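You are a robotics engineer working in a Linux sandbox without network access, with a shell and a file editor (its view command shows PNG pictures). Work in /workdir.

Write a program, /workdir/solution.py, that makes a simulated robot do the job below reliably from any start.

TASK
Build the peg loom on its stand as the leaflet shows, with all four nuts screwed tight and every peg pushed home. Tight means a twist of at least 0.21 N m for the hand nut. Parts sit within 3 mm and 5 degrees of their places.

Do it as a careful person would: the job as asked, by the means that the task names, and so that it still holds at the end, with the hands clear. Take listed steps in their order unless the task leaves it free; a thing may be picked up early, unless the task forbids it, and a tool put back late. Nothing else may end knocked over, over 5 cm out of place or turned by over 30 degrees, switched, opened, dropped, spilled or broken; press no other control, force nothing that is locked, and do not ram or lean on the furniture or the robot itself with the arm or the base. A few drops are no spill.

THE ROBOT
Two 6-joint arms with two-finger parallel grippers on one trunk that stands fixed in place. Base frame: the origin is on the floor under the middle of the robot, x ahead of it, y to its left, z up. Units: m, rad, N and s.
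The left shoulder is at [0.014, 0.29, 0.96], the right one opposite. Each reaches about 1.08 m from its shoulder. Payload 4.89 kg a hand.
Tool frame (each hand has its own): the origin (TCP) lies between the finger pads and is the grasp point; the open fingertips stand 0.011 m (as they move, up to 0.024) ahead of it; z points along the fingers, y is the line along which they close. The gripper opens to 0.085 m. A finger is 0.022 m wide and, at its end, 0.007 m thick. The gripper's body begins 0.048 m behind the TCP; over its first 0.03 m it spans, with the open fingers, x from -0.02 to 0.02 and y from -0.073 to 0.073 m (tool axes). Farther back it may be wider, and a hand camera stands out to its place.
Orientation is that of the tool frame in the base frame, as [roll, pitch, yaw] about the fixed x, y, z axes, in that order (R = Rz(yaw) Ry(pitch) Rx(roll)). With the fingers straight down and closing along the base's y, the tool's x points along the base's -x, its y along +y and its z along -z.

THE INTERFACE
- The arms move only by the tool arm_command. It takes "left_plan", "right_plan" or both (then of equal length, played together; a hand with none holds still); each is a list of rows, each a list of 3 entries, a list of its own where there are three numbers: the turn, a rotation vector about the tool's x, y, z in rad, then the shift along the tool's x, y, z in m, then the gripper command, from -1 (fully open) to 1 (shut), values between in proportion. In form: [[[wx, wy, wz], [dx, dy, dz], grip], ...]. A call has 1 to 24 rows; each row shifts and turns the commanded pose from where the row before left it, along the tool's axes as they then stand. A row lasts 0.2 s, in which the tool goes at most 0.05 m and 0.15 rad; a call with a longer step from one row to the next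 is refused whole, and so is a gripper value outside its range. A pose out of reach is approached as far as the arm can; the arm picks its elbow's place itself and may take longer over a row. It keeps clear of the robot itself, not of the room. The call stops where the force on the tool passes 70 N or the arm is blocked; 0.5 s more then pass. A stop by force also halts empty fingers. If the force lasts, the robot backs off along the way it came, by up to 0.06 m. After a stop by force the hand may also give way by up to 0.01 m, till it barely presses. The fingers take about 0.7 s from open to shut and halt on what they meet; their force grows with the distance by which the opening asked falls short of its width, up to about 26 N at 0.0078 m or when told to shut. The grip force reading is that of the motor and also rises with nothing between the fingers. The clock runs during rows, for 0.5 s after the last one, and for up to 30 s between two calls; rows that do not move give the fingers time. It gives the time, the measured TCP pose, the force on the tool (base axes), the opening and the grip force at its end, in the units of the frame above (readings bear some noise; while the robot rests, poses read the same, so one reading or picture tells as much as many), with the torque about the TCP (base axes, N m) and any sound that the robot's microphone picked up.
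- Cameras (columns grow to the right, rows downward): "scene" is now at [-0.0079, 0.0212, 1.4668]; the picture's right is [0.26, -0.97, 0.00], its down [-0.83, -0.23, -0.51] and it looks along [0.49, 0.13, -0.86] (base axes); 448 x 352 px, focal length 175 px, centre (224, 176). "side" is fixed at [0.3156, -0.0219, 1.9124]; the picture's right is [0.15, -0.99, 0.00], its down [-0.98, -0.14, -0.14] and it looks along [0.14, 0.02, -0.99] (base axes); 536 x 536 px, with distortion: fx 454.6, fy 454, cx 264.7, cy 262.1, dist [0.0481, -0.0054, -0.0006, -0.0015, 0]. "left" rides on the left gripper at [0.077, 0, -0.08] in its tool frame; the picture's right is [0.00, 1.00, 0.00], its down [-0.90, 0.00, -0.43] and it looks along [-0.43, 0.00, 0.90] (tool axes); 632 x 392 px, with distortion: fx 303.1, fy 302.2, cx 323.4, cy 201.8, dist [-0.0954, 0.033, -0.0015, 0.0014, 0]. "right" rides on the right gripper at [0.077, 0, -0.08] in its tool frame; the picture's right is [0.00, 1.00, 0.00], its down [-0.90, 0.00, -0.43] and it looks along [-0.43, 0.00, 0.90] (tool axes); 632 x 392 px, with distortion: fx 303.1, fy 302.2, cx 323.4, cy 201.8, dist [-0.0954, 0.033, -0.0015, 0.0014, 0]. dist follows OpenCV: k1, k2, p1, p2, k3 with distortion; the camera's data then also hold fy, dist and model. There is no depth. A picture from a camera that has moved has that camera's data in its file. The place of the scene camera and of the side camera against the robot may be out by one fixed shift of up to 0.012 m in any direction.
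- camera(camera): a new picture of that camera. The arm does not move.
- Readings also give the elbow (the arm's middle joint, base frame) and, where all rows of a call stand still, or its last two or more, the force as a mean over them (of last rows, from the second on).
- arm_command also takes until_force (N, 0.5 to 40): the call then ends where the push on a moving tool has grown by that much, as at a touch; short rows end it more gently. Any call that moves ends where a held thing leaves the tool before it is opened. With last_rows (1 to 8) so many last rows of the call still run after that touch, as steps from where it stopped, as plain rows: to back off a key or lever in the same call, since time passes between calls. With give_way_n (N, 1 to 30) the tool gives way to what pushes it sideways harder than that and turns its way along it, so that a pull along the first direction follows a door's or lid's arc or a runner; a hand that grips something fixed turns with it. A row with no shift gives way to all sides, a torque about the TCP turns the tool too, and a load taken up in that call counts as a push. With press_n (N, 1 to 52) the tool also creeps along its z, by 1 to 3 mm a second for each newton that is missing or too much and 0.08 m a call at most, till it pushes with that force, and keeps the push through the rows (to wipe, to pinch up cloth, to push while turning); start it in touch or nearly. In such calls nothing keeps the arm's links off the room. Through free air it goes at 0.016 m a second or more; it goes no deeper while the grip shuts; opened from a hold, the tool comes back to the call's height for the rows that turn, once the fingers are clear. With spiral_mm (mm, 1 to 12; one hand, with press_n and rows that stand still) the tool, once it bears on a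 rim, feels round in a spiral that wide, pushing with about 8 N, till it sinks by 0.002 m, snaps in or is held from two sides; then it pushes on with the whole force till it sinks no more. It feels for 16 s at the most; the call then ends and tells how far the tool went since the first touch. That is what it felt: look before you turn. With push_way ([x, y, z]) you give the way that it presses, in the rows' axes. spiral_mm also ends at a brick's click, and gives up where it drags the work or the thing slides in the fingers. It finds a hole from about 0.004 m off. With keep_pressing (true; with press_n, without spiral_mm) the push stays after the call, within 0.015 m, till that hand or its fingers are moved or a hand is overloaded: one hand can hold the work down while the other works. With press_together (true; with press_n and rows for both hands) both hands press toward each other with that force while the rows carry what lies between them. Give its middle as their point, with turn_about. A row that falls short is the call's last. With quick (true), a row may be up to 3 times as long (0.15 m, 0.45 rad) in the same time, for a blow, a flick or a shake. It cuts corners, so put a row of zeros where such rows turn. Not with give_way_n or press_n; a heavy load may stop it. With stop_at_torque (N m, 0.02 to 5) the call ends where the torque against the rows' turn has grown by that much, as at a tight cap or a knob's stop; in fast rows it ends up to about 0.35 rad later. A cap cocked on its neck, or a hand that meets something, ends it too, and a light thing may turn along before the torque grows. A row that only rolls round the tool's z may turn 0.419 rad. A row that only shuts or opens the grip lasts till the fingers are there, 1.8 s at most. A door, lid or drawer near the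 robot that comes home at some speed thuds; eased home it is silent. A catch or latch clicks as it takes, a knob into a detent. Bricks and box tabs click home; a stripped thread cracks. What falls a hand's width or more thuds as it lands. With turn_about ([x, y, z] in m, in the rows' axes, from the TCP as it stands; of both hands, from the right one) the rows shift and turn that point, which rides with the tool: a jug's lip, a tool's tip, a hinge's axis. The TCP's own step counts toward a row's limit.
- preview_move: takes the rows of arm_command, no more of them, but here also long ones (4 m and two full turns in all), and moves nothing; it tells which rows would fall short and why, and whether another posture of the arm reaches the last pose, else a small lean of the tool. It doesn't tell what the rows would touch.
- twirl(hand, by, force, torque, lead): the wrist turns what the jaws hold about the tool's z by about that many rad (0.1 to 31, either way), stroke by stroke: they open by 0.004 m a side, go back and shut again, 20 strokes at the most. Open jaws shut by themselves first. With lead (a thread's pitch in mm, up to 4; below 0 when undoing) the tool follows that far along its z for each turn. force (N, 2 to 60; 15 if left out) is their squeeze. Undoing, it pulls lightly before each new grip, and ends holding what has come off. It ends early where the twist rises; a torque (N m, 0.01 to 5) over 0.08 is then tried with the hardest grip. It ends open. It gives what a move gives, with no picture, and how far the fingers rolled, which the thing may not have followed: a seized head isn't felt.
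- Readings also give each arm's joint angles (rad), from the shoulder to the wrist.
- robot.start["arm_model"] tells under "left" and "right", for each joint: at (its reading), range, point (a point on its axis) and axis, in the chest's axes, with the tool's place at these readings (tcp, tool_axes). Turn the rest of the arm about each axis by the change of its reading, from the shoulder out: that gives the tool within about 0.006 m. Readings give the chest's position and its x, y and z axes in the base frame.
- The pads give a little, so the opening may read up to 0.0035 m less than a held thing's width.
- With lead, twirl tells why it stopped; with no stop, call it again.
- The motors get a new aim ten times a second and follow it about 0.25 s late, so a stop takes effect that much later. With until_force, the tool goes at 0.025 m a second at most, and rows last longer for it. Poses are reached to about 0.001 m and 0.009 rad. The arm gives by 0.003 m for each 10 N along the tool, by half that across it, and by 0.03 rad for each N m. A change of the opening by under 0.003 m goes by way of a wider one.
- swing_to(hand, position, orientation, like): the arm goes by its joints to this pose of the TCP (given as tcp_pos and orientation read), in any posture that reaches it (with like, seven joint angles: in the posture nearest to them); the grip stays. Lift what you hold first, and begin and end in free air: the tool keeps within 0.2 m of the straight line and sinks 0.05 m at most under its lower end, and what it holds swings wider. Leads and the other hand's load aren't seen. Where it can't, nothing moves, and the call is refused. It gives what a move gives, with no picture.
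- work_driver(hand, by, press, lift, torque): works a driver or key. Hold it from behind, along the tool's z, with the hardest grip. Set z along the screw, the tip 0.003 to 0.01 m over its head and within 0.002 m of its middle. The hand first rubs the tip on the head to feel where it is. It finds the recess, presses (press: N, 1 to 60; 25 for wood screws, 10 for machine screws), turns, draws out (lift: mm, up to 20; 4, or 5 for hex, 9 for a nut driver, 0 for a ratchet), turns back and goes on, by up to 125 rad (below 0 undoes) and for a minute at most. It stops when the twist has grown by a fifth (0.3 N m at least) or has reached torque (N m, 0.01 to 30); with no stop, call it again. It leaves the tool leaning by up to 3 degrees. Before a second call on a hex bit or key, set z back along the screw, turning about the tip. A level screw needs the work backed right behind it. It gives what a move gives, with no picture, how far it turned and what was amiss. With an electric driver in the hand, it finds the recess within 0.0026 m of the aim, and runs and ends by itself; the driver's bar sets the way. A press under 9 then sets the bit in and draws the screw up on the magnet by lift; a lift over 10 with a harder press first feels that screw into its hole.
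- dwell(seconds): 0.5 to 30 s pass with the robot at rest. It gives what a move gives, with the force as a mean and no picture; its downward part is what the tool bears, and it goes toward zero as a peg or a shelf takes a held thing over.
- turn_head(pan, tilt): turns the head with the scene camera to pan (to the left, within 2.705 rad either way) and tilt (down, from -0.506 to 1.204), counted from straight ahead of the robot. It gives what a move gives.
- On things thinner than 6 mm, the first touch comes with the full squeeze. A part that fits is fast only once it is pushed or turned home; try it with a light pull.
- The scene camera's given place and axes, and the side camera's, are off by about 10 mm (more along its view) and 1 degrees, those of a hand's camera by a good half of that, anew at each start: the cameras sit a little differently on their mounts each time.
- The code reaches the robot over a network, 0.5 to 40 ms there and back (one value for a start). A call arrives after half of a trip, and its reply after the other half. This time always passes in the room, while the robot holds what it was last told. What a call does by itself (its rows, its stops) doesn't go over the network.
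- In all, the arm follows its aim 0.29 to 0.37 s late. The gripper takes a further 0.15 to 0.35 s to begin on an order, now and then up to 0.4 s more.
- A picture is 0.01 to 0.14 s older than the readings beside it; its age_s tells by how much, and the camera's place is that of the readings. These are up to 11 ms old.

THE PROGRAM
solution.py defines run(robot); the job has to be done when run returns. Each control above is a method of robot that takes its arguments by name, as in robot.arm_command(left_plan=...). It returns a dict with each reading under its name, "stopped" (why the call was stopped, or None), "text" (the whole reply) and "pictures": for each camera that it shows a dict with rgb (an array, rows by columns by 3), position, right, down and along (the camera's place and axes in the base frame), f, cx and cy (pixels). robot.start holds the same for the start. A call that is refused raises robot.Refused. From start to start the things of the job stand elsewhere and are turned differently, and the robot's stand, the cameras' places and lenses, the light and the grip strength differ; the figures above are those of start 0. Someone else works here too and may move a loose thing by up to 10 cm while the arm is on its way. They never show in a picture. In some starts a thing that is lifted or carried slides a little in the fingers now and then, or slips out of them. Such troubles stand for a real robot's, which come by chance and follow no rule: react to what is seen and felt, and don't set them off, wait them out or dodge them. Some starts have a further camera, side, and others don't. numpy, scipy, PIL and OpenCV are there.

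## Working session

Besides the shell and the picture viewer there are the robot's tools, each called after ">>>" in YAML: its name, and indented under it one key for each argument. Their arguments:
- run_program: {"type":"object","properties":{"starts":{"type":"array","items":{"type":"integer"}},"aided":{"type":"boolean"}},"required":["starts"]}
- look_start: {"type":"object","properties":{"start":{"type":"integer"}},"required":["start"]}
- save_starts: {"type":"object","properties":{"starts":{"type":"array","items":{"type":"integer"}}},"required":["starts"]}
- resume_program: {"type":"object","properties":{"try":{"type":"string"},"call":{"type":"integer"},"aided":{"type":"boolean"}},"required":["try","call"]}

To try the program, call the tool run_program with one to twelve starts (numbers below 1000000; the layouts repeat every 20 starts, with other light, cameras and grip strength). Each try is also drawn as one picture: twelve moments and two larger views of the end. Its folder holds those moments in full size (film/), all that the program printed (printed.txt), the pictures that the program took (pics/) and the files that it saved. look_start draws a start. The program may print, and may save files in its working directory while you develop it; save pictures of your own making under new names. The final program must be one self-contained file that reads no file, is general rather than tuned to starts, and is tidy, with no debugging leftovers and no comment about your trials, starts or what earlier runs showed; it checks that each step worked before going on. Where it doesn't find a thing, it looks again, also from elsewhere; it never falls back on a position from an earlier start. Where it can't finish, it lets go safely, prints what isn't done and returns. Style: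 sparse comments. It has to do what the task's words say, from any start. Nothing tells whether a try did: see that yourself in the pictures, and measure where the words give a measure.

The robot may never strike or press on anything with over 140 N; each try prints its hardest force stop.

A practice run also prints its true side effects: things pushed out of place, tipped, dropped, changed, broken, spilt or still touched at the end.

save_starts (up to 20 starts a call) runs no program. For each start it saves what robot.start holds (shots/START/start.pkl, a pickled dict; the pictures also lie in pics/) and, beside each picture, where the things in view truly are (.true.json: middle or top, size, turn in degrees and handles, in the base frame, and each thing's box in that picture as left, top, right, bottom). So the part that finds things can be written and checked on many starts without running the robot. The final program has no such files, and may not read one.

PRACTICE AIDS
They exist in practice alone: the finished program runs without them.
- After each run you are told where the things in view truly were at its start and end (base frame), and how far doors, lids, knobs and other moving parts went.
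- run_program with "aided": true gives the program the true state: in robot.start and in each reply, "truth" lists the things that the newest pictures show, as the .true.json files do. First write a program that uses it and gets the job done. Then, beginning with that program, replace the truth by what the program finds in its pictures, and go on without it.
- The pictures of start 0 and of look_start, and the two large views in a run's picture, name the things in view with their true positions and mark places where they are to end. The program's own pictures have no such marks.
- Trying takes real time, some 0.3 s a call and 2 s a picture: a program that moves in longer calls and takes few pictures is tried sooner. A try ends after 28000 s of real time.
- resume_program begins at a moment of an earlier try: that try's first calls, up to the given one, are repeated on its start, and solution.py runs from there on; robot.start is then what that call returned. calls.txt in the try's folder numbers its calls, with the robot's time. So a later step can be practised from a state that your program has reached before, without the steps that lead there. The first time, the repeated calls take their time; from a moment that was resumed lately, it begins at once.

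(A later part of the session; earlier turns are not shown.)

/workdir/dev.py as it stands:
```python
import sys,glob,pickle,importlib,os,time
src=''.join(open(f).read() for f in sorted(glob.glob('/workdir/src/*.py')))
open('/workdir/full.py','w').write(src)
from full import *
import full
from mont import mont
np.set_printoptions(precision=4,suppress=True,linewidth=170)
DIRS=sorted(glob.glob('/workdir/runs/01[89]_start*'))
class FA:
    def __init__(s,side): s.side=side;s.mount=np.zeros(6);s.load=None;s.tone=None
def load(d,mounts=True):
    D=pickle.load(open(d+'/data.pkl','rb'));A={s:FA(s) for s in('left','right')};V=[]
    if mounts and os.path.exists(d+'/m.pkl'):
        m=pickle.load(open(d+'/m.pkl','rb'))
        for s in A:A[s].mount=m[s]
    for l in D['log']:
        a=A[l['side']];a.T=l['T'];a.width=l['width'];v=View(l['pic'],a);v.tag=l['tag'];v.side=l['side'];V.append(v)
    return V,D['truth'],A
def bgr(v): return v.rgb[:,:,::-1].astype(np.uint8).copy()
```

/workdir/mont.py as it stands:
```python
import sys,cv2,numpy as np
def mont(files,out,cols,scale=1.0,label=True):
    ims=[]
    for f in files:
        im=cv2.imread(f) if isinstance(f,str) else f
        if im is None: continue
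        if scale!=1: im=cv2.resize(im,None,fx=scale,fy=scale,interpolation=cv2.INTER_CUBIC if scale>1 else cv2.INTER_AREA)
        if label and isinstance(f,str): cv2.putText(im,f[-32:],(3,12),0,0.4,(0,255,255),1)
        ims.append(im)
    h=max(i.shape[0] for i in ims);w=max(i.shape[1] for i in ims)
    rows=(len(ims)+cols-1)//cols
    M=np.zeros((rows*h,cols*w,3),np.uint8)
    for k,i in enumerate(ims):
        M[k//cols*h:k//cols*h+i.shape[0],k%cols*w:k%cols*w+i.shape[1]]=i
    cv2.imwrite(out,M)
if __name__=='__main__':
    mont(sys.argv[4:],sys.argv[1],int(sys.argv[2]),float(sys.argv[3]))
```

View /workdir/v/a.png

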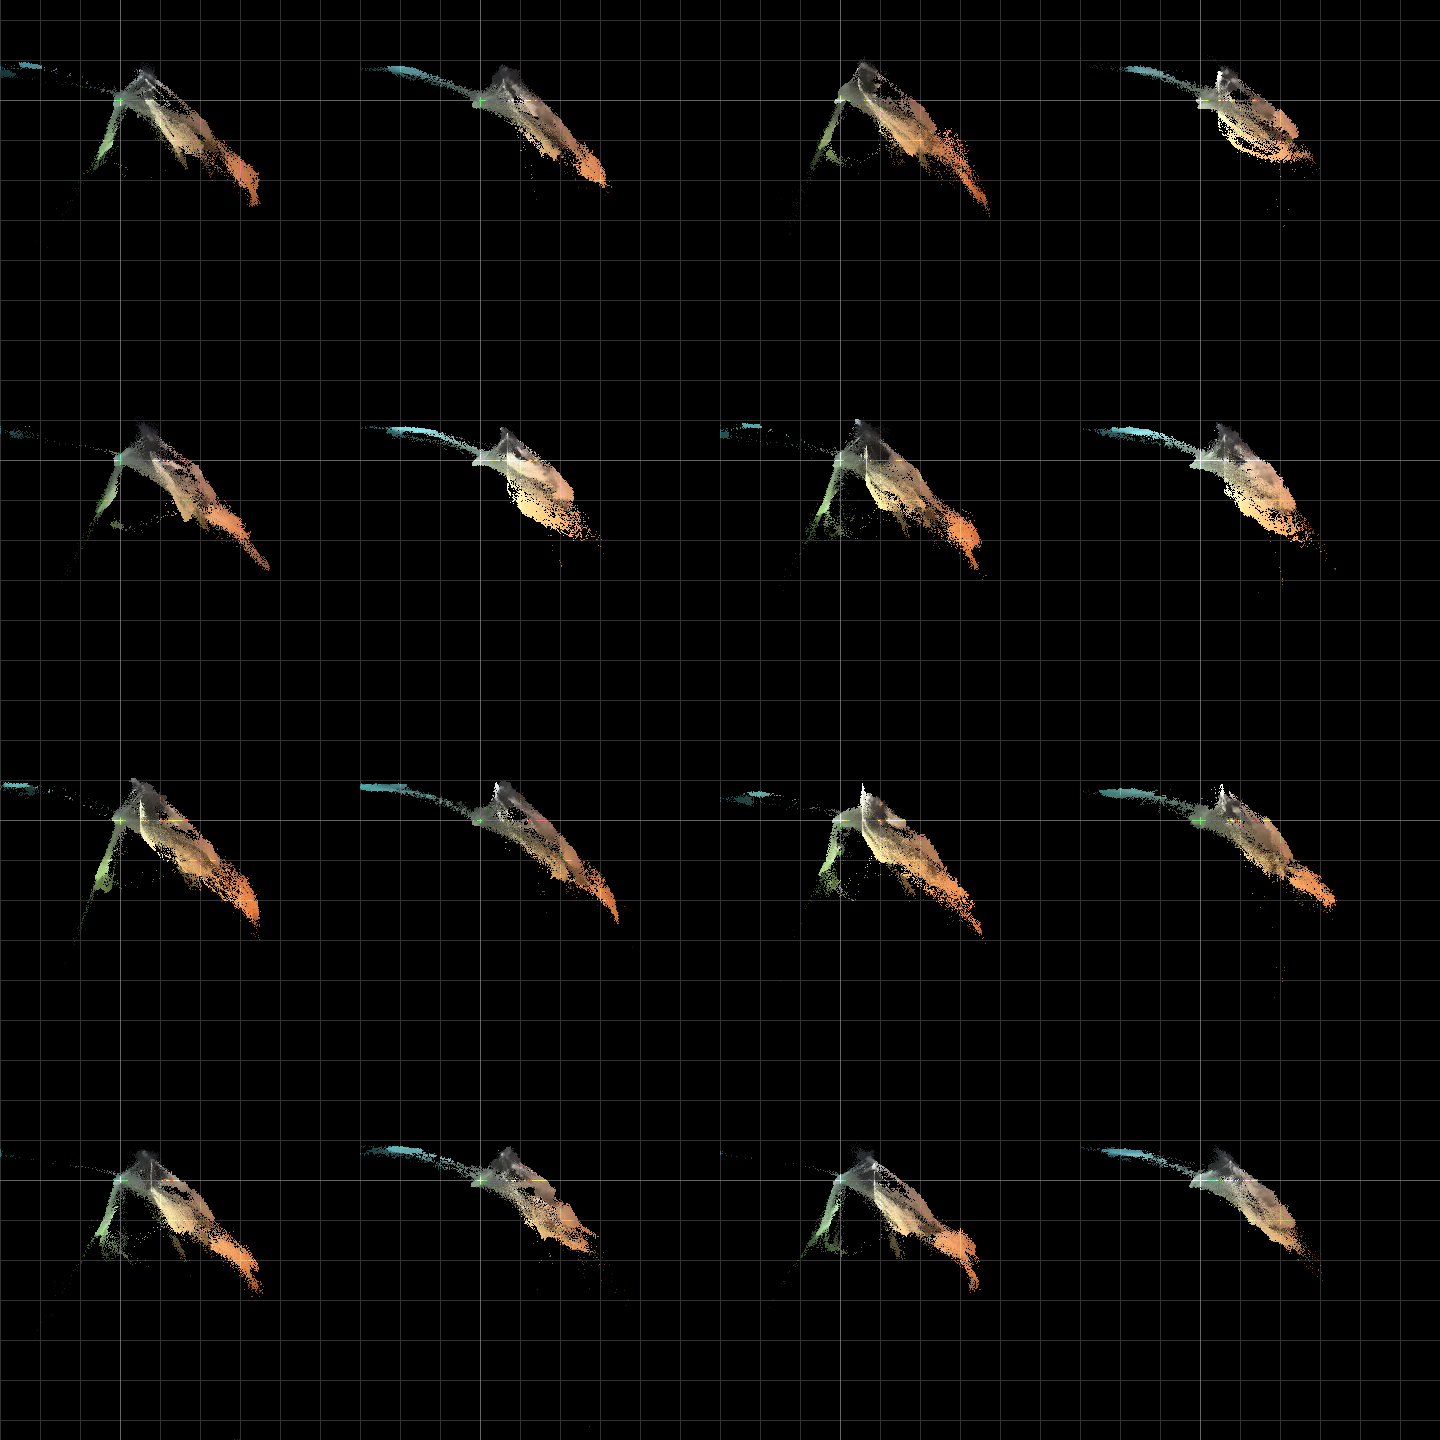

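```bash
cd /workdir; cat > t1.py <<'E'
from dev import *
for d in DIRS[:8]:
    V,T,A=load(d)
    for side in('left','right'):
        o=[]
        for v in V:
            if v.side!=side: continue
            L=np.log(cv2.GaussianBlur(v.rgb,(0,0),0.8)+6);a,b,l=L[...,0]-L[...,1],L[...,2]-L[...,1],L[...,1]
            m=(a<-0.05)&(a>-0.26)&(b<-0.0)&(b>-0.28)&(l>3.8)
            o.append([np.median(x[m]) for x in(a,b,l)])
        o=np.array(o);print(d[-8:],side,o.min(0).round(2),o.max(0).round(2))
E
python3 t1.py
```

```text
_start15 left [-0.16 -0.11  4.83] [-0.15 -0.09  5.09]
_start15 right [-0.13 -0.12  4.81] [-0.12 -0.1   4.97]
8_start7 left [-0.16 -0.14  4.8 ] [-0.15 -0.12  5.02]
8_start7 right [-0.14 -0.13  4.83] [-0.13 -0.12  5.1 ]
_start21 left [-0.07 -0.17  4.83] [-0.06 -0.15  5.09]
_start21 right [-0.08 -0.15  4.82] [-0.06 -0.13  5.06]
_start22 left [-0.16 -0.11  4.83] [-0.14 -0.1   5.12]
_start22 right [-0.13 -0.12  4.73] [-0.12 -0.11  5.14]
_start24 left [-0.13 -0.1   4.89] [-0.11 -0.08  5.06]
_start24 right [-0.14 -0.14  4.97] [-0.13 -0.13  5.3 ]
_start26 left [-0.17 -0.09  4.84] [-0.16 -0.07  5.13]
_start26 right [-0.17 -0.09  4.74] [-0.16 -0.08  5.18]
_start29 left [-0.13 -0.16  4.95] [-0.12 -0.14  5.17]
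_start29 right [-0.13 -0.13  5.03] [-0.11 -0.12  5.3 ]
_start31 left [-0.14 -0.16  4.85] [-0.13 -0.14  5.14]
_start31 right [-0.16 -0.13  4.72] [-0.15 -0.11  5.33]
```

```bash
cd /workdir && ls && wc -l src/* && cat src/a_geom.py src/b_view.py src/c_arm.py
```

```text
__pycache__
base.py
cal0.py
collect.py
dev.py
full.py
kin.py
m0.pkl
meas.py
mont.py
pics
runs
shots
showdata.py
showlog.py
solution.py
src
start0
t1.py
v
  62 src/a_geom.py
  35 src/b_view.py
 103 src/c_arm.py
 200 total
"""Builds the peg loom: rails, bars, nuts, lease rods, then the pegs of the far and of the near bar."""
import itertools
from functools import cached_property

import cv2
import numpy as np
from scipy import ndimage
from scipy.optimize import least_squares
from scipy.spatial.transform import Rotation

X, Y, Z = np.eye(3)
norm = np.linalg.norm


class Trouble(Exception):
    """A step did not work and may be tried again."""


def turn(v):
    return cv2.Rodrigues(np.asarray(v, float))[0]


def rotvec(R):
    return Rotation.from_matrix(R).as_rotvec()


def wrap(a, period=2 * np.pi):
    return (a + period / 2) % period - period / 2


def heading(v):
    return np.arctan2(v[1], v[0])


def swing(a, b):
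    """The rotation vector of the least turn from direction a to b."""
    axis = np.cross(a, b)
    return axis / max(norm(axis), 1e-12) * np.arctan2(norm(axis), a @ b)


def pose(p, R=np.eye(3)):
    T = np.eye(4)
    T[:3, :3], T[:3, 3] = R, p
    return T


def inverse(T):
    return pose(-T[:3, :3].T @ T[:3, 3], T[:3, :3].T)


def apply(T, points):
    return np.asarray(points, float) @ T[:3, :3].T + T[:3, 3]


def shifted(T, d):
    return pose(T[:3, 3] + d, T[:3, :3])


def tool(yaw, pitch=0.0):
    """Fingers down, the camera behind the direction yaw; a positive pitch lowers the camera."""
    return turn(yaw * Z) @ turn((np.pi + pitch) * Y)


class View:
    """One picture of a hand camera, freed of distortion, with the hand's pose when it was taken."""

    def __init__(self, picture, arm):
        self.arm, self.hand, self.width = arm, arm.T, arm.width
        u, _, vt = np.linalg.svd(np.array([picture[k] for k in ('right', 'down', 'along')]).T)
        self.given = pose(picture['position'], u @ vt)
        self.K = np.array([[picture['f'], 0, picture['cx']], [0, picture.get('fy', picture['f']), picture['cy']], [0, 0, 1]])
        rgb = np.ascontiguousarray(picture['rgb'])
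        self.size = rgb.shape[1::-1]
        maps = cv2.initUndistortRectifyMap(self.K, np.array(picture.get('dist', np.zeros(5)), float), None, self.K, self.size, cv2.CV_32FC1)
        self.rgb = cv2.remap(rgb.astype(np.float32), *maps, cv2.INTER_CUBIC, borderMode=cv2.BORDER_REPLICATE).clip(0, 255)
        self.remount(arm.mount)

    def remount(self, mount):
        self.T = self.given @ pose(mount[:3], turn(mount[3:]))
        self.p = self.T[:3, 3]
        self.P = self.K @ inverse(self.T)[:3]

    def project(self, points):
        h = np.asarray(points) @ self.P[:, :3].T + self.P[:, 3]
        return h[..., :2] / np.maximum(h[..., 2:], 1e-3)

    def onto(self, uv, z):
        """Where the rays of these pixels meet the height z."""
        uv = np.asarray(uv, float)
        rays = np.concatenate([uv, np.ones(uv.shape[:-1] + (1,))], -1) @ np.linalg.inv(self.P[:, :3]).T
        return self.p + rays * (z - self.p[2]) / np.minimum(rays[..., 2:], -1e-3)

    @staticmethod
    def sample(image, uv):
        flat = uv.reshape(-1, uv.shape[-2], 2).astype(np.float32)
        return cv2.remap(image, flat, None, cv2.INTER_LINEAR).reshape(uv.shape[:-1] + image.shape[2:])


class Arm:
    def __init__(self, robot, side):
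        self.robot, self.side = robot, side
        model = robot.start['arm_model'][side]
        self.joints = [i for i, axis in enumerate(model['axis']) if any(axis)]
        self.home, self.limits, points, axes = (np.array(model[k])[self.joints] for k in ('at', 'range', 'point', 'axis'))
        chest = pose(robot.start['chest position'], np.array(robot.start['chest axes']).T)
        self.points = apply(chest, points)
        self.axes = axes / norm(axes, axis=1)[:, None] @ chest[:3, :3].T
        self.tip = chest @ pose(model['tcp'], np.array(model['tool_axes']).T)
        self.mount = np.zeros(6)
        self.order = -1.0
        self.load = None
        self.read(robot.start)

    def read(self, reply):
        get = lambda key: np.array(reply[f'{self.side}_{key}'], float)
        self.T = pose(get('tcp_pos'), Rotation.from_euler('xyz', get('orientation')).as_matrix())
        self.p, self.R = self.T[:3, 3], self.T[:3, :3]
        self.q = get('joint angles')[self.joints]
        self.width, self.force, self.torque = float(get('width')), get('contact_force'), get('ft_torque')
        self.stopped = reply['stopped']

    def chain(self, q):
        """The tool's pose and each joint's point and axis."""
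        R, t, points, axes = np.eye(3), np.zeros(3), [], []
        for point, axis, angle in zip(self.points, self.axes, q - self.home):
            points.append(R @ point + t)
            axes.append(R @ axis)
            R = R @ turn(axis * angle)
            t = points[-1] - R @ point
        return pose(t, R) @ self.tip, np.array(points), np.array(axes)

    def solve(self, T):
        """Joint angles for a pose with the elbow up and some margin to every limit, or None."""
        q = self.home.copy()
        pan = wrap(heading(T[:3, 3] - self.points[0]) - heading(self.tip[:3, 3] - self.points[0]))
        q[0] += pan * self.axes[0, 2]
        q[5] += wrap(heading(T[:3, 1]) - heading(self.tip[:3, 1]) - pan) * self.axes[5, 2]
        for _ in range(25):
            now, points, axes = self.chain(q)
            error = np.r_[T[:3, 3] - now[:3, 3], rotvec(T[:3, :3] @ now[:3, :3].T)]
            if norm(error) < 5e-4:
                q[5] = wrap(q[5])
                inside = np.all(q > self.limits[:, 0] + 0.05) and np.all(q < self.limits[:, 1] - 0.05)
                return q if inside and 0.4 < q[4] < np.pi - 0.4 else None
            J = np.c_[np.cross(axes, now[:3, 3] - points), axes].T
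            step = np.linalg.solve(J.T @ J + 1e-5 * np.eye(6), J.T @ error)
            q += step * min(1, 0.5 / np.abs(step).max())
            q[2] = np.clip(q[2], 0.22, self.limits[2, 1] - 0.06)
        return None

    def line(self, A, B, twist=None, step=0.045):
        """Poses from A to B; twist picks the way round about the tool's axis."""
        lean = swing(A[:3, 2], B[:3, 2])
        roll = heading((turn(lean) @ A[:3, :3]).T @ B[:3, 0])
        if twist is not None:
            roll = twist + wrap(roll - twist)
        way = B[:3, 3] - A[:3, 3]
        n = int(max(norm(way) / step, np.hypot(norm(lean), roll) / 0.14)) + 1
        return [pose(A[:3, 3] + way * t, turn(lean * t) @ A[:3, :3] @ turn(roll * t * Z)) for t in np.arange(1, n + 1) / n]

    def twist_to(self, q):
        """The roll about the tool's axis that keeps the wrist within its range on the way to q."""
        return -(q - self.q)[[0, 5]] @ np.sign(self.axes[[0, 5], 2])

    def rows(self, poses):
        steps = [inverse(A) @ B for A, B in zip([self.T] + poses, poses)]
        return [[rotvec(S[:3, :3]).tolist(), S[:3, 3].tolist(), self.order] for S in steps]

    def play(self, rows, **options):
        """Plays rows; False if the robot stopped them."""
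        for i in range(0, len(rows), 24):
            self.read(self.robot.arm_command(**{self.side + '_plan': rows[i:i + 24]}, **options))
            if self.stopped:
                return False
        return True

    def steady(self, T):
        """Keeps the present angles where they differ from those of T by the wrist's play alone."""
        error = rotvec(T[:3, :3] @ self.R.T)
        gain = 0 if norm(error) < 0.005 else 0.5 if norm(error) < 0.012 else 1
        return pose(T[:3, 3], turn(gain * error) @ self.R)

    def step(self, T, step=0.045, **options):
        return self.play(self.rows(self.line(self.T, self.steady(T), step=step)), **options)

    def settle(self, T, tolerance, tries=4):
        """Corrects the pose in free air until it is within tolerance."""
        for _ in range(tries):
            if norm(T[:3, 3] - self.p) < tolerance and norm(rotvec(T[:3, :3] @ self.R.T)) < 0.009:
                return
            if not self.step(T):
                raise Trouble(f'the {self.side} arm was stopped: {self.stopped}')

    def set_opening(self, width):
        self.order = float(np.clip(1 - 2 * width / 0.085, -1, 1))

    def grip(self, width):
        self.set_opening(width)
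        self.play([[[0, 0, 0], [0, 0, 0], self.order]])
```

```bash
cd /workdir && cat dev.py collect.py showdata.py mont.py && cat cal0.py
```

```text
import sys,glob,pickle,importlib,os,time
src=''.join(open(f).read() for f in sorted(glob.glob('/workdir/src/*.py')))
open('/workdir/full.py','w').write(src)
from full import *
import full
from mont import mont
np.set_printoptions(precision=4,suppress=True,linewidth=170)
DIRS=sorted(glob.glob('/workdir/runs/01[89]_start*'))
class FA:
    def __init__(s,side): s.side=side;s.mount=np.zeros(6);s.load=None;s.tone=None
def load(d,mounts=True):
    D=pickle.load(open(d+'/data.pkl','rb'));A={s:FA(s) for s in('left','right')};V=[]
    if mounts and os.path.exists(d+'/m.pkl'):
        m=pickle.load(open(d+'/m.pkl','rb'))
        for s in A:A[s].mount=m[s]
    for l in D['log']:
        a=A[l['side']];a.T=l['T'];a.width=l['width'];v=View(l['pic'],a);v.tag=l['tag'];v.side=l['side'];V.append(v)
    return V,D['truth'],A
def bgr(v): return v.rgb[:,:,::-1].astype(np.uint8).copy()
import pickle,time
def run(robot):
    log=[];truth={}
    arms={s:Arm(robot,s) for s in('left','right')}
    def note(r):
        for t in r.get('truth',[]): truth[(t['name'],tuple(t['centre']))]=t
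    note(robot.start)
    def go(a,T,up=False):
        q=a.solve(T)
        if q is None: print('no ik',a.side,T[:3,3].round(2));return False
        P=a.line(a.T,T,a.twist_to(q))
        ok=a.play(a.rows(P))
        e=norm(a.p-T[:3,3])
        if not ok or e>0.008: print('bad',a.side,T[:3,3].round(2),e,a.stopped)
        return True
    def snap(a,tag):
        r=robot.camera(camera=a.side);note(r)
        log.append(dict(tag=tag,side=a.side,pic=r['pictures'][a.side],T=a.T,width=a.width))
    L,R=arms['left'],arms['right']
    park={'left':pose([0.35,0.62,1.15],tool(0)),'right':pose([0.35,-0.42,1.15],tool(0))}
    for a in (L,R):
        go(a,pose([a.p[0],a.p[1],1.15],a.R))
    go(R,park['right'])
    def view(c,yaw,pitch,d):
        Rr=tool(yaw,pitch);ax=Rr@np.array([-0.43,0,0.903])
        return pose(np.array(c)-ax*d-Rr@[0.077,0,-0.08],Rr)
    def get(n): return [t for t in truth.values() if t['name'] in n]
    for a,ys in((L,(0.1,0.42)),(R,(-0.15,))):
        for y in ys:
            go(a,pose([0.55,y,1.15],tool(0,0.3)));snap(a,'over')
            go(a,pose([0.62,y,1.15],tool(0,-0.1)));snap(a,'over')
        S=get(['loom stand'])[0];sy=np.radians(S['yaw'])+np.pi/2;sy=wrap(sy,np.pi/2) if abs(wrap(sy,np.pi/2))<0.5 else -0.8
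        f=np.array([np.cos(sy),np.sin(sy),0])
        c=np.mean([t['centre'] for t in get(['peg bar','notched rail'] if a is L else ['warp peg','hand nut'])],0);c[2]=0.758
        if a is L: c=0.75*c+0.25*np.array([*S['centre'][:2],0.758])
        c=c-0.04*f
        go(a,shifted(view(c,sy,0,0.3),0.15*Z))
        for yaw,pitch,d in((0,0.3,0.33),(1.3,0.3,0.3),(1.3,-0.15,0.33),(0,-0.25,0.26),(-1.3,-0.15,0.33),(-1.3,0.3,0.3),(0,0.1,0.22)):
            if go(a,view(c,sy+yaw,pitch,d)): snap(a,'cal')
        a.set_opening(0.04)
        go(a,shifted(a.T,0.05*Z))
        if go(a,pose([*S['centre'][:2],0.9],tool(sy))): snap(a,'stand')
        if a is L:
            for t in get(['notched rail'])[:1]+get(['peg bar'])[:1]+get(['lease rod'])[:1]:
                y=sy+wrap(np.radians(t['yaw'])-sy,np.pi)
                if go(a,pose([*t['centre'][:2],0.88],tool(y))): snap(a,t['name'])
        else:
            a.set_opening(0.03)
            P=get(['warp peg']);P.sort(key=lambda t:t['centre'][2])
            for t in get(['hand nut'])[:1]+P[:2]+P[-1:]:
                if go(a,pose([*t['centre'][:2],0.87],tool(sy))): snap(a,t['name'])
        a.set_opening(0.085)
        go(a,pose([a.p[0],a.p[1],1.1],a.R));go(a,park[a.side])
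    pickle.dump(dict(log=log,truth=list(truth.values())),open('data.pkl','wb'))
    pass
import cv2,sys,pickle
from mont import mont
L=pickle.load(open(sys.argv[1]+'/data.pkl','rb'))['log']
idx=eval(sys.argv[2]) if len(sys.argv)>2 else range(len(L))
ims=[]
for i in idx:
    im=L[i]['pic']['rgb'][:,:,::-1].copy();cv2.putText(im,str(i)+L[i]['tag'],(5,20),0,0.7,(0,0,255),2);ims.append(im)
mont(ims,'v/a.png',int(sys.argv[3]) if len(sys.argv)>3 else 5,float(sys.argv[4]) if len(sys.argv)>4 else 0.6)
import sys,cv2,numpy as np
def mont(files,out,cols,scale=1.0,label=True):
    ims=[]
    for f in files:
        im=cv2.imread(f) if isinstance(f,str) else f
        if im is None: continue
        if scale!=1: im=cv2.resize(im,None,fx=scale,fy=scale,interpolation=cv2.INTER_CUBIC if scale>1 else cv2.INTER_AREA)
        if label and isinstance(f,str): cv2.putText(im,f[-32:],(3,12),0,0.4,(0,255,255),1)
        ims.append(im)
    h=max(i.shape[0] for i in ims);w=max(i.shape[1] for i in ims)
    rows=(len(ims)+cols-1)//cols
    M=np.zeros((rows*h,cols*w,3),np.uint8)
    for k,i in enumerate(ims):
        M[k//cols*h:k//cols*h+i.shape[0],k%cols*w:k%cols*w+i.shape[1]]=i
    cv2.imwrite(out,M)
if __name__=='__main__':
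    mont(sys.argv[4:],sys.argv[1],int(sys.argv[2]),float(sys.argv[3]))
import numpy as np, cv2, pickle
from scipy.spatial.transform import Rotation as Rot
from scipy.optimize import least_squares
from scipy import ndimage as ndi
np.set_printoptions(precision=4,suppress=True,linewidth=160)
class V:
    def __init__(s,pic,mount=np.zeros(6)):
        s.rgb=pic['rgb'];s.pic=pic
        R=np.array([pic['right'],pic['down'],pic['along']]).T
        u,_,vt=np.linalg.svd(R);s.R0=u@vt;s.p0=np.array(pic['position'])
        s.K=np.array([[pic['f'],0,pic['cx']],[0,pic.get('fy',pic['f']),pic['cy']],[0,0,1]]);s.d=np.array(pic.get('dist',np.zeros(5)),float)
        s.set(mount)
    def set(s,m):
        s.R=s.R0@Rot.from_rotvec(m[3:6]).as_matrix();s.p=s.p0+s.R0@m[:3]
    def proj(s,X):
        X=np.atleast_2d(X);c=(X-s.p)@s.R
        x=c[:,0]/c[:,2];y=c[:,1]/c[:,2];r2=x*x+y*y;k1,k2,p1,p2,k3=s.d
        f=1+r2*(k1+r2*(k2+r2*k3))
        return np.stack([s.K[0,0]*(x*f+2*p1*x*y+p2*(r2+2*x*x))+s.K[0,2],s.K[1,1]*(y*f+p1*(r2+2*y*y)+2*p2*x*y)+s.K[1,2]],1)
    def ray(s,uv):
        n=cv2.undistortPointsIter(np.array(uv,float).reshape(-1,1,2),s.K,s.d,None,None,(3,30,1e-9)).reshape(-1,2)
        return np.c_[n,np.ones(len(n))]@s.R.T
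    def plane(s,uv,z):
        d=s.ray(uv);return s.p+d*((z-s.p[2])/d[:,2])[:,None]
    def ortho(s,c,half,res,z,yaw=0):
        n=[int(round(h/res)) for h in half]
        a,b=np.meshgrid(np.arange(-n[0],n[0]+1)*res,np.arange(-n[1],n[1]+1)*res)
        X=np.stack([c[0]+a*np.cos(yaw)+b*np.sin(yaw),c[1]+a*np.sin(yaw)-b*np.cos(yaw),np.full(a.shape,z)],-1)
        uv=s.proj(X.reshape(-1,3)).reshape(a.shape+(2,)).astype(np.float32)
        return cv2.remap(s.rgb,uv[...,0],uv[...,1],cv2.INTER_CUBIC)
def holes(v,z=0.758):
    g=v.rgb[...,1].astype(np.float32)
    g=cv2.GaussianBlur(g,(0,0),0.7)
    bg=cv2.morphologyEx(g,cv2.MORPH_CLOSE,cv2.getStructuringElement(2,(23,23)))
    m=(g<0.68*bg)
    lab,n=ndi.label(m);out=[]
    for i,sl in enumerate(ndi.find_objects(lab)):
        yy,xx=np.nonzero(lab[sl]==i+1)
        if not 12<len(yy)<500: continue
        uv=np.c_[xx+sl[1].start,yy+sl[0].start]
        X=v.plane(uv,z)[:,:2];c=X.mean(0);ev=np.sqrt(np.linalg.eigvalsh(np.cov(X.T)))*2
        if not(0.003<ev[0] and ev[1]<0.0055 and ev[1]/ev[0]<1.3): continue
        ang=np.linspace(0,2*np.pi,32,endpoint=False);rr=np.linspace(0.002,0.0068,49)
        for it in range(2):
            P=np.stack([c[0]+np.outer(np.cos(ang),rr),c[1]+np.outer(np.sin(ang),rr),np.full((32,49),z)],-1)
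            q=v.proj(P.reshape(-1,3))
            I=ndi.map_coordinates(g,[q[:,1],q[:,0]],order=3,mode='nearest').reshape(32,49)
            D=np.gradient(I,axis=1).clip(0)**3
            r=(D*rr).sum(1)/(D.sum(1)+1e-9)
            A=np.c_[np.cos(ang),np.sin(ang),np.ones(32)]
            s=np.linalg.lstsq(A,r,rcond=None)[0];c=c+s[:2];res=np.std(r-A@s)
        if res<0.00025: out.append((v.proj([*c,z])[0],np.r_[c,z],s[2],res))
    return out
def calib(L,extra=False):
    Vs=[V(list(l['pictures'].values())[0]) for l in L]
    H=[holes(v) for v in Vs]
    pts=[];obs=[]
    for k,h in enumerate(H):
        for uv,X,r,res in h:
            d=[np.linalg.norm(X-p) for p in pts]
            if d and min(d)<0.013: obs.append((k,int(np.argmin(d)),uv,r))
            else: pts.append(X);obs.append((k,len(pts)-1,uv,r))
    cnt=np.bincount([o[1] for o in obs]);keep=np.nonzero(cnt>=4)[0];mp={j:i for i,j in enumerate(keep)}
    obs=[(k,mp[j],uv,r) for k,j,uv,r in obs if j in mp];pts=np.array(pts)[keep]
    K=np.array([o[0] for o in obs]);J=np.array([o[1] for o in obs]);U=np.array([o[2] for o in obs]);RR=np.array([o[3] for o in obs])
    def f(x):
        P=x[9:].reshape(-1,3);o=np.zeros_like(U)
        for k,v in enumerate(Vs):
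            v.set(x[:6])
            if (K==k).any():
                q=v.proj(P[J[K==k]])
                o[K==k]=(q-v.K[:2,2])*(1+x[6])+v.K[:2,2]+x[7:9]-U[K==k]
        return np.r_[o.ravel(),x[6:9]*([0,0,0] if extra else [1e5,1e3,1e3])]
    s=least_squares(f,np.r_[np.zeros(9),pts.ravel()],loss='soft_l1',f_scale=0.3,x_scale='jac')
    o=f(s.x)[:-3].reshape(-1,2)
    print('mount',s.x[:9]*1000,'rms',o.std(),len(o))
    for k in range(len(Vs)):
        if (K==k).any(): print(k,(K==k).sum(),o[K==k].mean(0),o[K==k].std(0))
    P=s.x[9:].reshape(-1,3)
    for j in np.lexsort((P[:,0],np.round(P[:,1]/0.04))): print(P[j],(J==j).sum(),np.median(RR[J==j]).round(5))
    return s.x[:6],Vs
if __name__=='__main__':
    L=pickle.load(open('runs/004_start0/log.pkl','rb'))
    M={}
    for h in('left','right'):
        M[h],_=calib([l for l in L[7:] if h in l['pictures']])
    pickle.dump(M,open('m0.pkl','wb'))
```

View /workdir/start0/pics/000_scene.png

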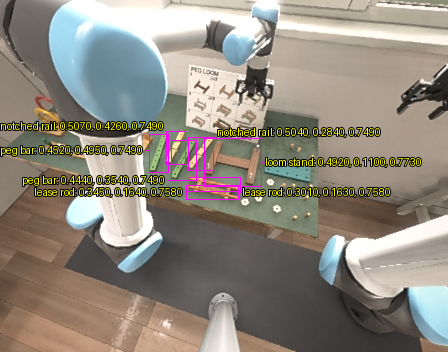

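```bash
cd /workdir && python showdata.py runs/019_start26 "[0,1,2,3,15,16,4,5,6,11,24,25]" 3 0.85 && ls v start0/pics shots/0 shots/0/pics
```

```text
shots/0:
pics
start.pkl

shots/0/pics:
000_left.json
000_left.png
000_left.true.json
000_right.json
000_right.png
000_right.true.json
000_scene.json
000_scene.png
000_scene.true.json
000_side.json
000_side.png
000_side.true.json

start0/pics:
000_left.json
000_left.png
000_right.json
000_right.png
000_scene.json
000_scene.png
000_side.json
000_side.png

v:
a.png
b.png
l15.png
l5.png
```

View /workdir/v/a.png

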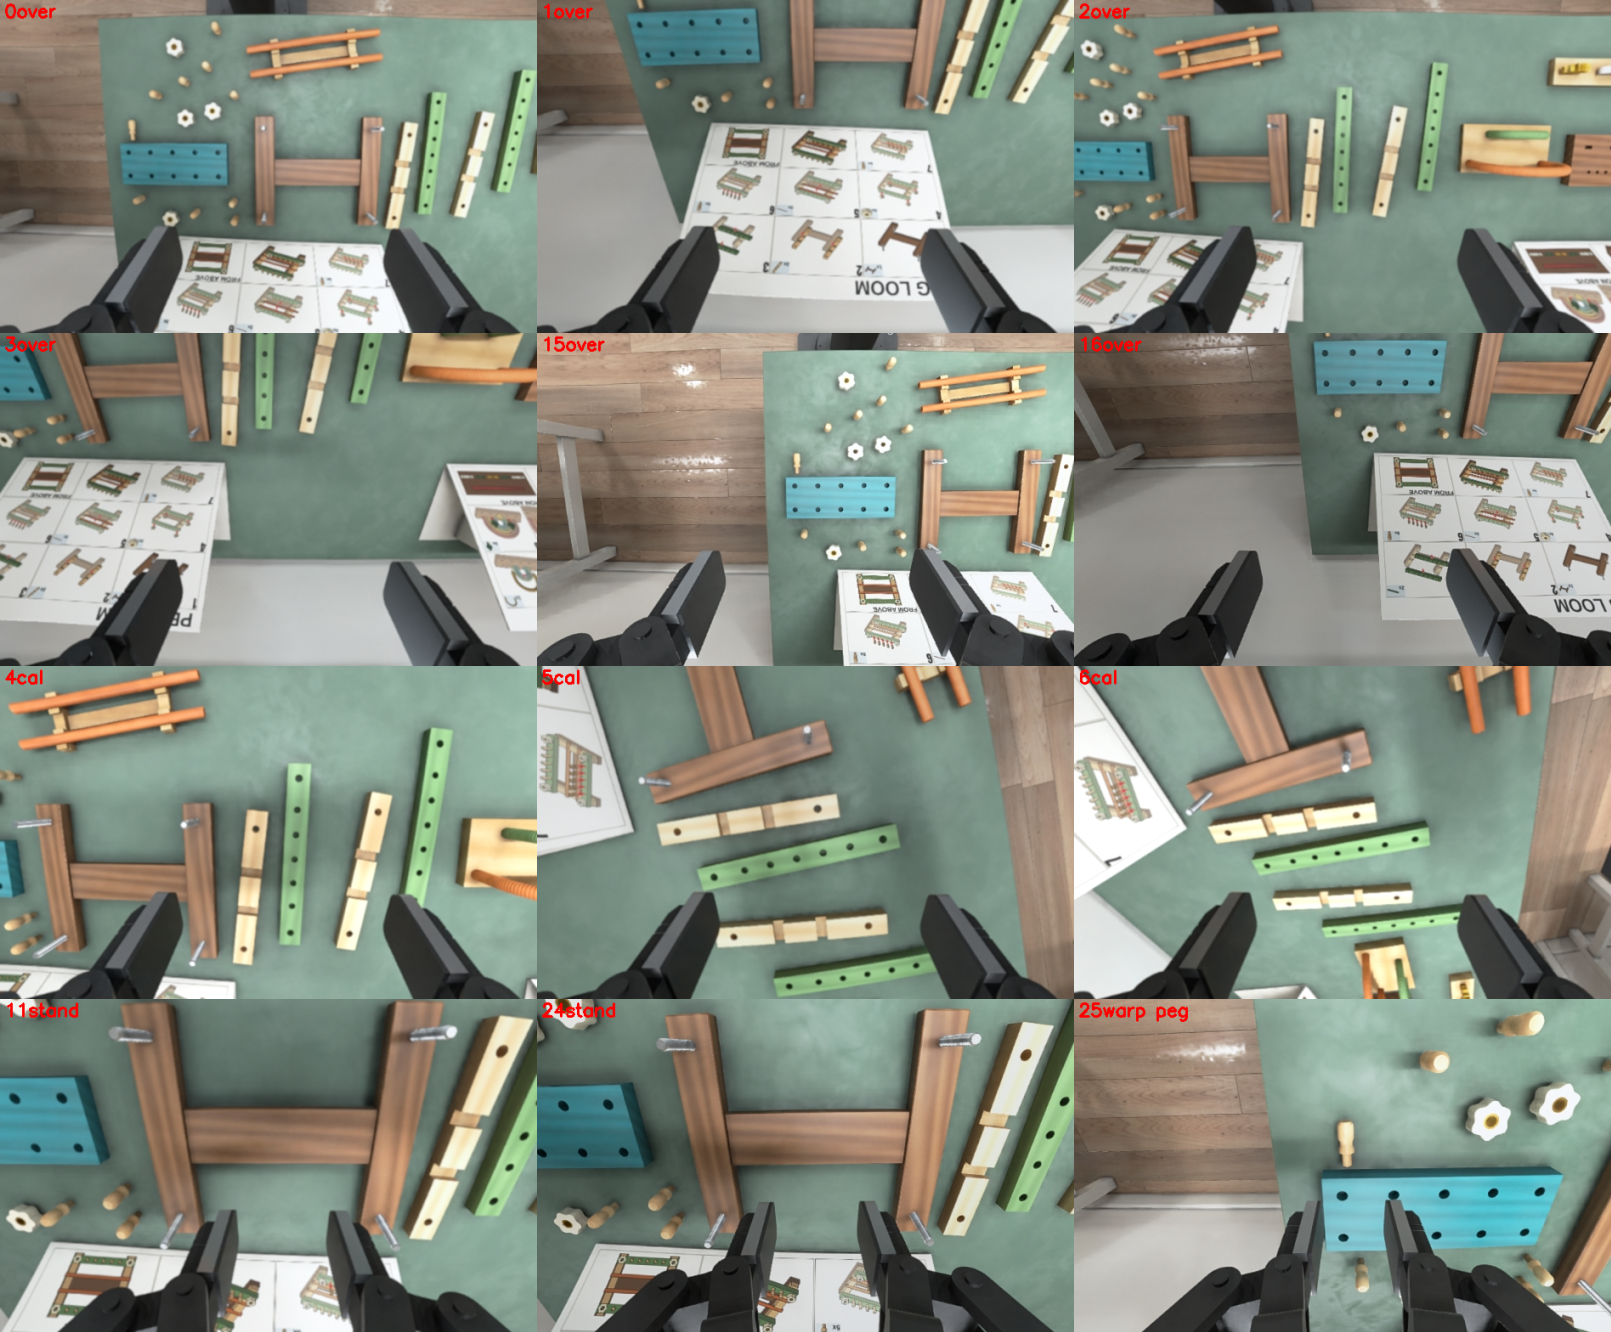

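```bash
cd /workdir && python - <<'E'
import pickle,json,glob
D=pickle.load(open('runs/019_start26/data.pkl','rb'))
for t in D['truth']: print(t)
s=pickle.load(open('shots/0/start.pkl','rb'))
print(s.keys()); print(s['arm_model']['left'])
E
python showdata.py runs/018_start15 "[0,1,2,3,15,16,4,7,12]" 3 0.85
```

```text
{'name': 'loom stand', 'centre': [0.574, 0.175, 0.773], 'size': [0.236, 0.21, 0.065], 'yaw': -90.0, 'tilt': 0, 'foot_top_z': [0.74, 0.805]}
{'name': 'notched rail', 'centre': [0.582, 0.338, 0.749], 'size': [0.21, 0.026, 0.018], 'yaw': -6.0, 'tilt': 0, 'foot_top_z': [0.74, 0.758]}
{'name': 'peg bar', 'centre': [0.538, 0.396, 0.749], 'size': [0.236, 0.028, 0.018], 'yaw': -2.0, 'tilt': 0, 'foot_top_z': [0.74, 0.758]}
{'name': 'lease rod', 'centre': [0.334, 0.161, 0.758], 'size': [0.24, 0.012, 0.012], 'yaw': -82.0, 'tilt': 0, 'foot_top_z': [0.752, 0.764]}
{'name': 'warp peg', 'centre': [0.314, -0.012, 0.76], 'size': [0.013, 0.013, 0.039], 'yaw': 138.0, 'tilt': 0, 'foot_top_z': [0.74, 0.779]}
{'name': 'warp peg', 'centre': [0.655, -0.06, 0.76], 'size': [0.013, 0.013, 0.039], 'yaw': -150.0, 'tilt': 0, 'foot_top_z': [0.74, 0.779]}
{'name': 'warp peg', 'centre': [0.407, -0.072, 0.76], 'size': [0.013, 0.013, 0.039], 'yaw': 45.0, 'tilt': 0, 'foot_top_z': [0.74, 0.779]}
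{'name': 'warp peg', 'centre': [0.668, 0.018, 0.76], 'size': [0.013, 0.013, 0.039], 'yaw': 119.0, 'tilt': 0, 'foot_top_z': [0.74, 0.779]}
{'name': 'warp peg', 'centre': [0.381, -0.03, 0.76], 'size': [0.013, 0.013, 0.039], 'yaw': 18.0, 'tilt': 0, 'foot_top_z': [0.74, 0.779]}
{'name': 'notched rail', 'centre': [0.559, 0.484, 0.749], 'size': [0.21, 0.026, 0.018], 'yaw': -9.0, 'tilt': 0, 'foot_top_z': [0.74, 0.758]}
{'name': 'peg bar', 'centre': [0.493, 0.562, 0.749], 'size': [0.236, 0.028, 0.018], 'yaw': -5.0, 'tilt': 0, 'foot_top_z': [0.74, 0.758]}
{'name': 'lease rod', 'centre': [0.377, 0.167, 0.758], 'size': [0.24, 0.012, 0.012], 'yaw': -82.0, 'tilt': 0, 'foot_top_z': [0.752, 0.764]}
{'name': 'warp peg', 'centre': [0.495, -0.186, 0.746], 'size': [0.013, 0.013, 0.039], 'yaw': 92.0, 'tilt': 90, 'foot_top_z': [0.739, 0.754]}
{'name': 'warp peg', 'centre': [0.63, -0.172, 0.76], 'size': [0.013, 0.013, 0.039], 'yaw': -86.0, 'tilt': 0, 'foot_top_z': [0.74, 0.779]}
{'name': 'warp peg', 'centre': [0.632, 0.015, 0.76], 'size': [0.013, 0.013, 0.039], 'yaw': -117.0, 'tilt': 0, 'foot_top_z': [0.74, 0.779]}
{'name': 'warp peg', 'centre': [0.43, -0.127, 0.76], 'size': [0.013, 0.013, 0.039], 'yaw': 136.0, 'tilt': 0, 'foot_top_z': [0.74, 0.779]}
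dict_keys(['stopped', 'text', 'time_s', 'left_tcp_pos', 'left_orientation', 'left_contact_force', 'left_ft_torque', 'left_width', 'left_grasp_force', 'left_joint angles', 'left_elbow', 'right_tcp_pos', 'right_orientation', 'right_contact_force', 'right_ft_torque', 'right_width', 'right_grasp_force', 'right_joint angles', 'right_elbow', 'chest position', 'chest axes', 'head pan, tilt', 'pictures', 'arm_model'])
{'at': [0.34331, 0.4304, 0.0, 1.41791, 1.84865, 1.57045, 0.34366], 'range': [[-2.96706, 2.96706], [-1.65806, 1.95477], [0.0, 0.0], [0.03491, 2.86234], [-1.15192, 4.76475], [-2.96706, 2.96706], [-3.05433, 3.05433]], 'point': [[0.06, 0.42, 0.0], [0.0135, 0.2901, 0.0], [0.0135, 0.2901, 0.0], [0.2246, 0.3537, 0.3862], [0.5796, 0.2268, 0.2788], [0.5369, 0.1072, 0.2788], [0.6311, 0.0735, 0.1789]], 'axis': [[0.0, 0.0, -1.0], [0.3366, 0.9416, 0.0], [0.0, 0.0, 0.0], [0.3366, 0.9416, 0.0], [-0.3366, -0.9416, 0.0], [0.9416, -0.3366, 0.0003], [-0.0002, 0.0003, 1.0]], 'slides': [False, False, False, False, False, False, False], 'tcp': [0.6311, 0.0735, 0.0368], 'tool_axes': [[-1.0, -0.0004, -0.0002], [-0.0004, 1.0, -0.0003], [0.0002, -0.0003, -1.0]]}
```

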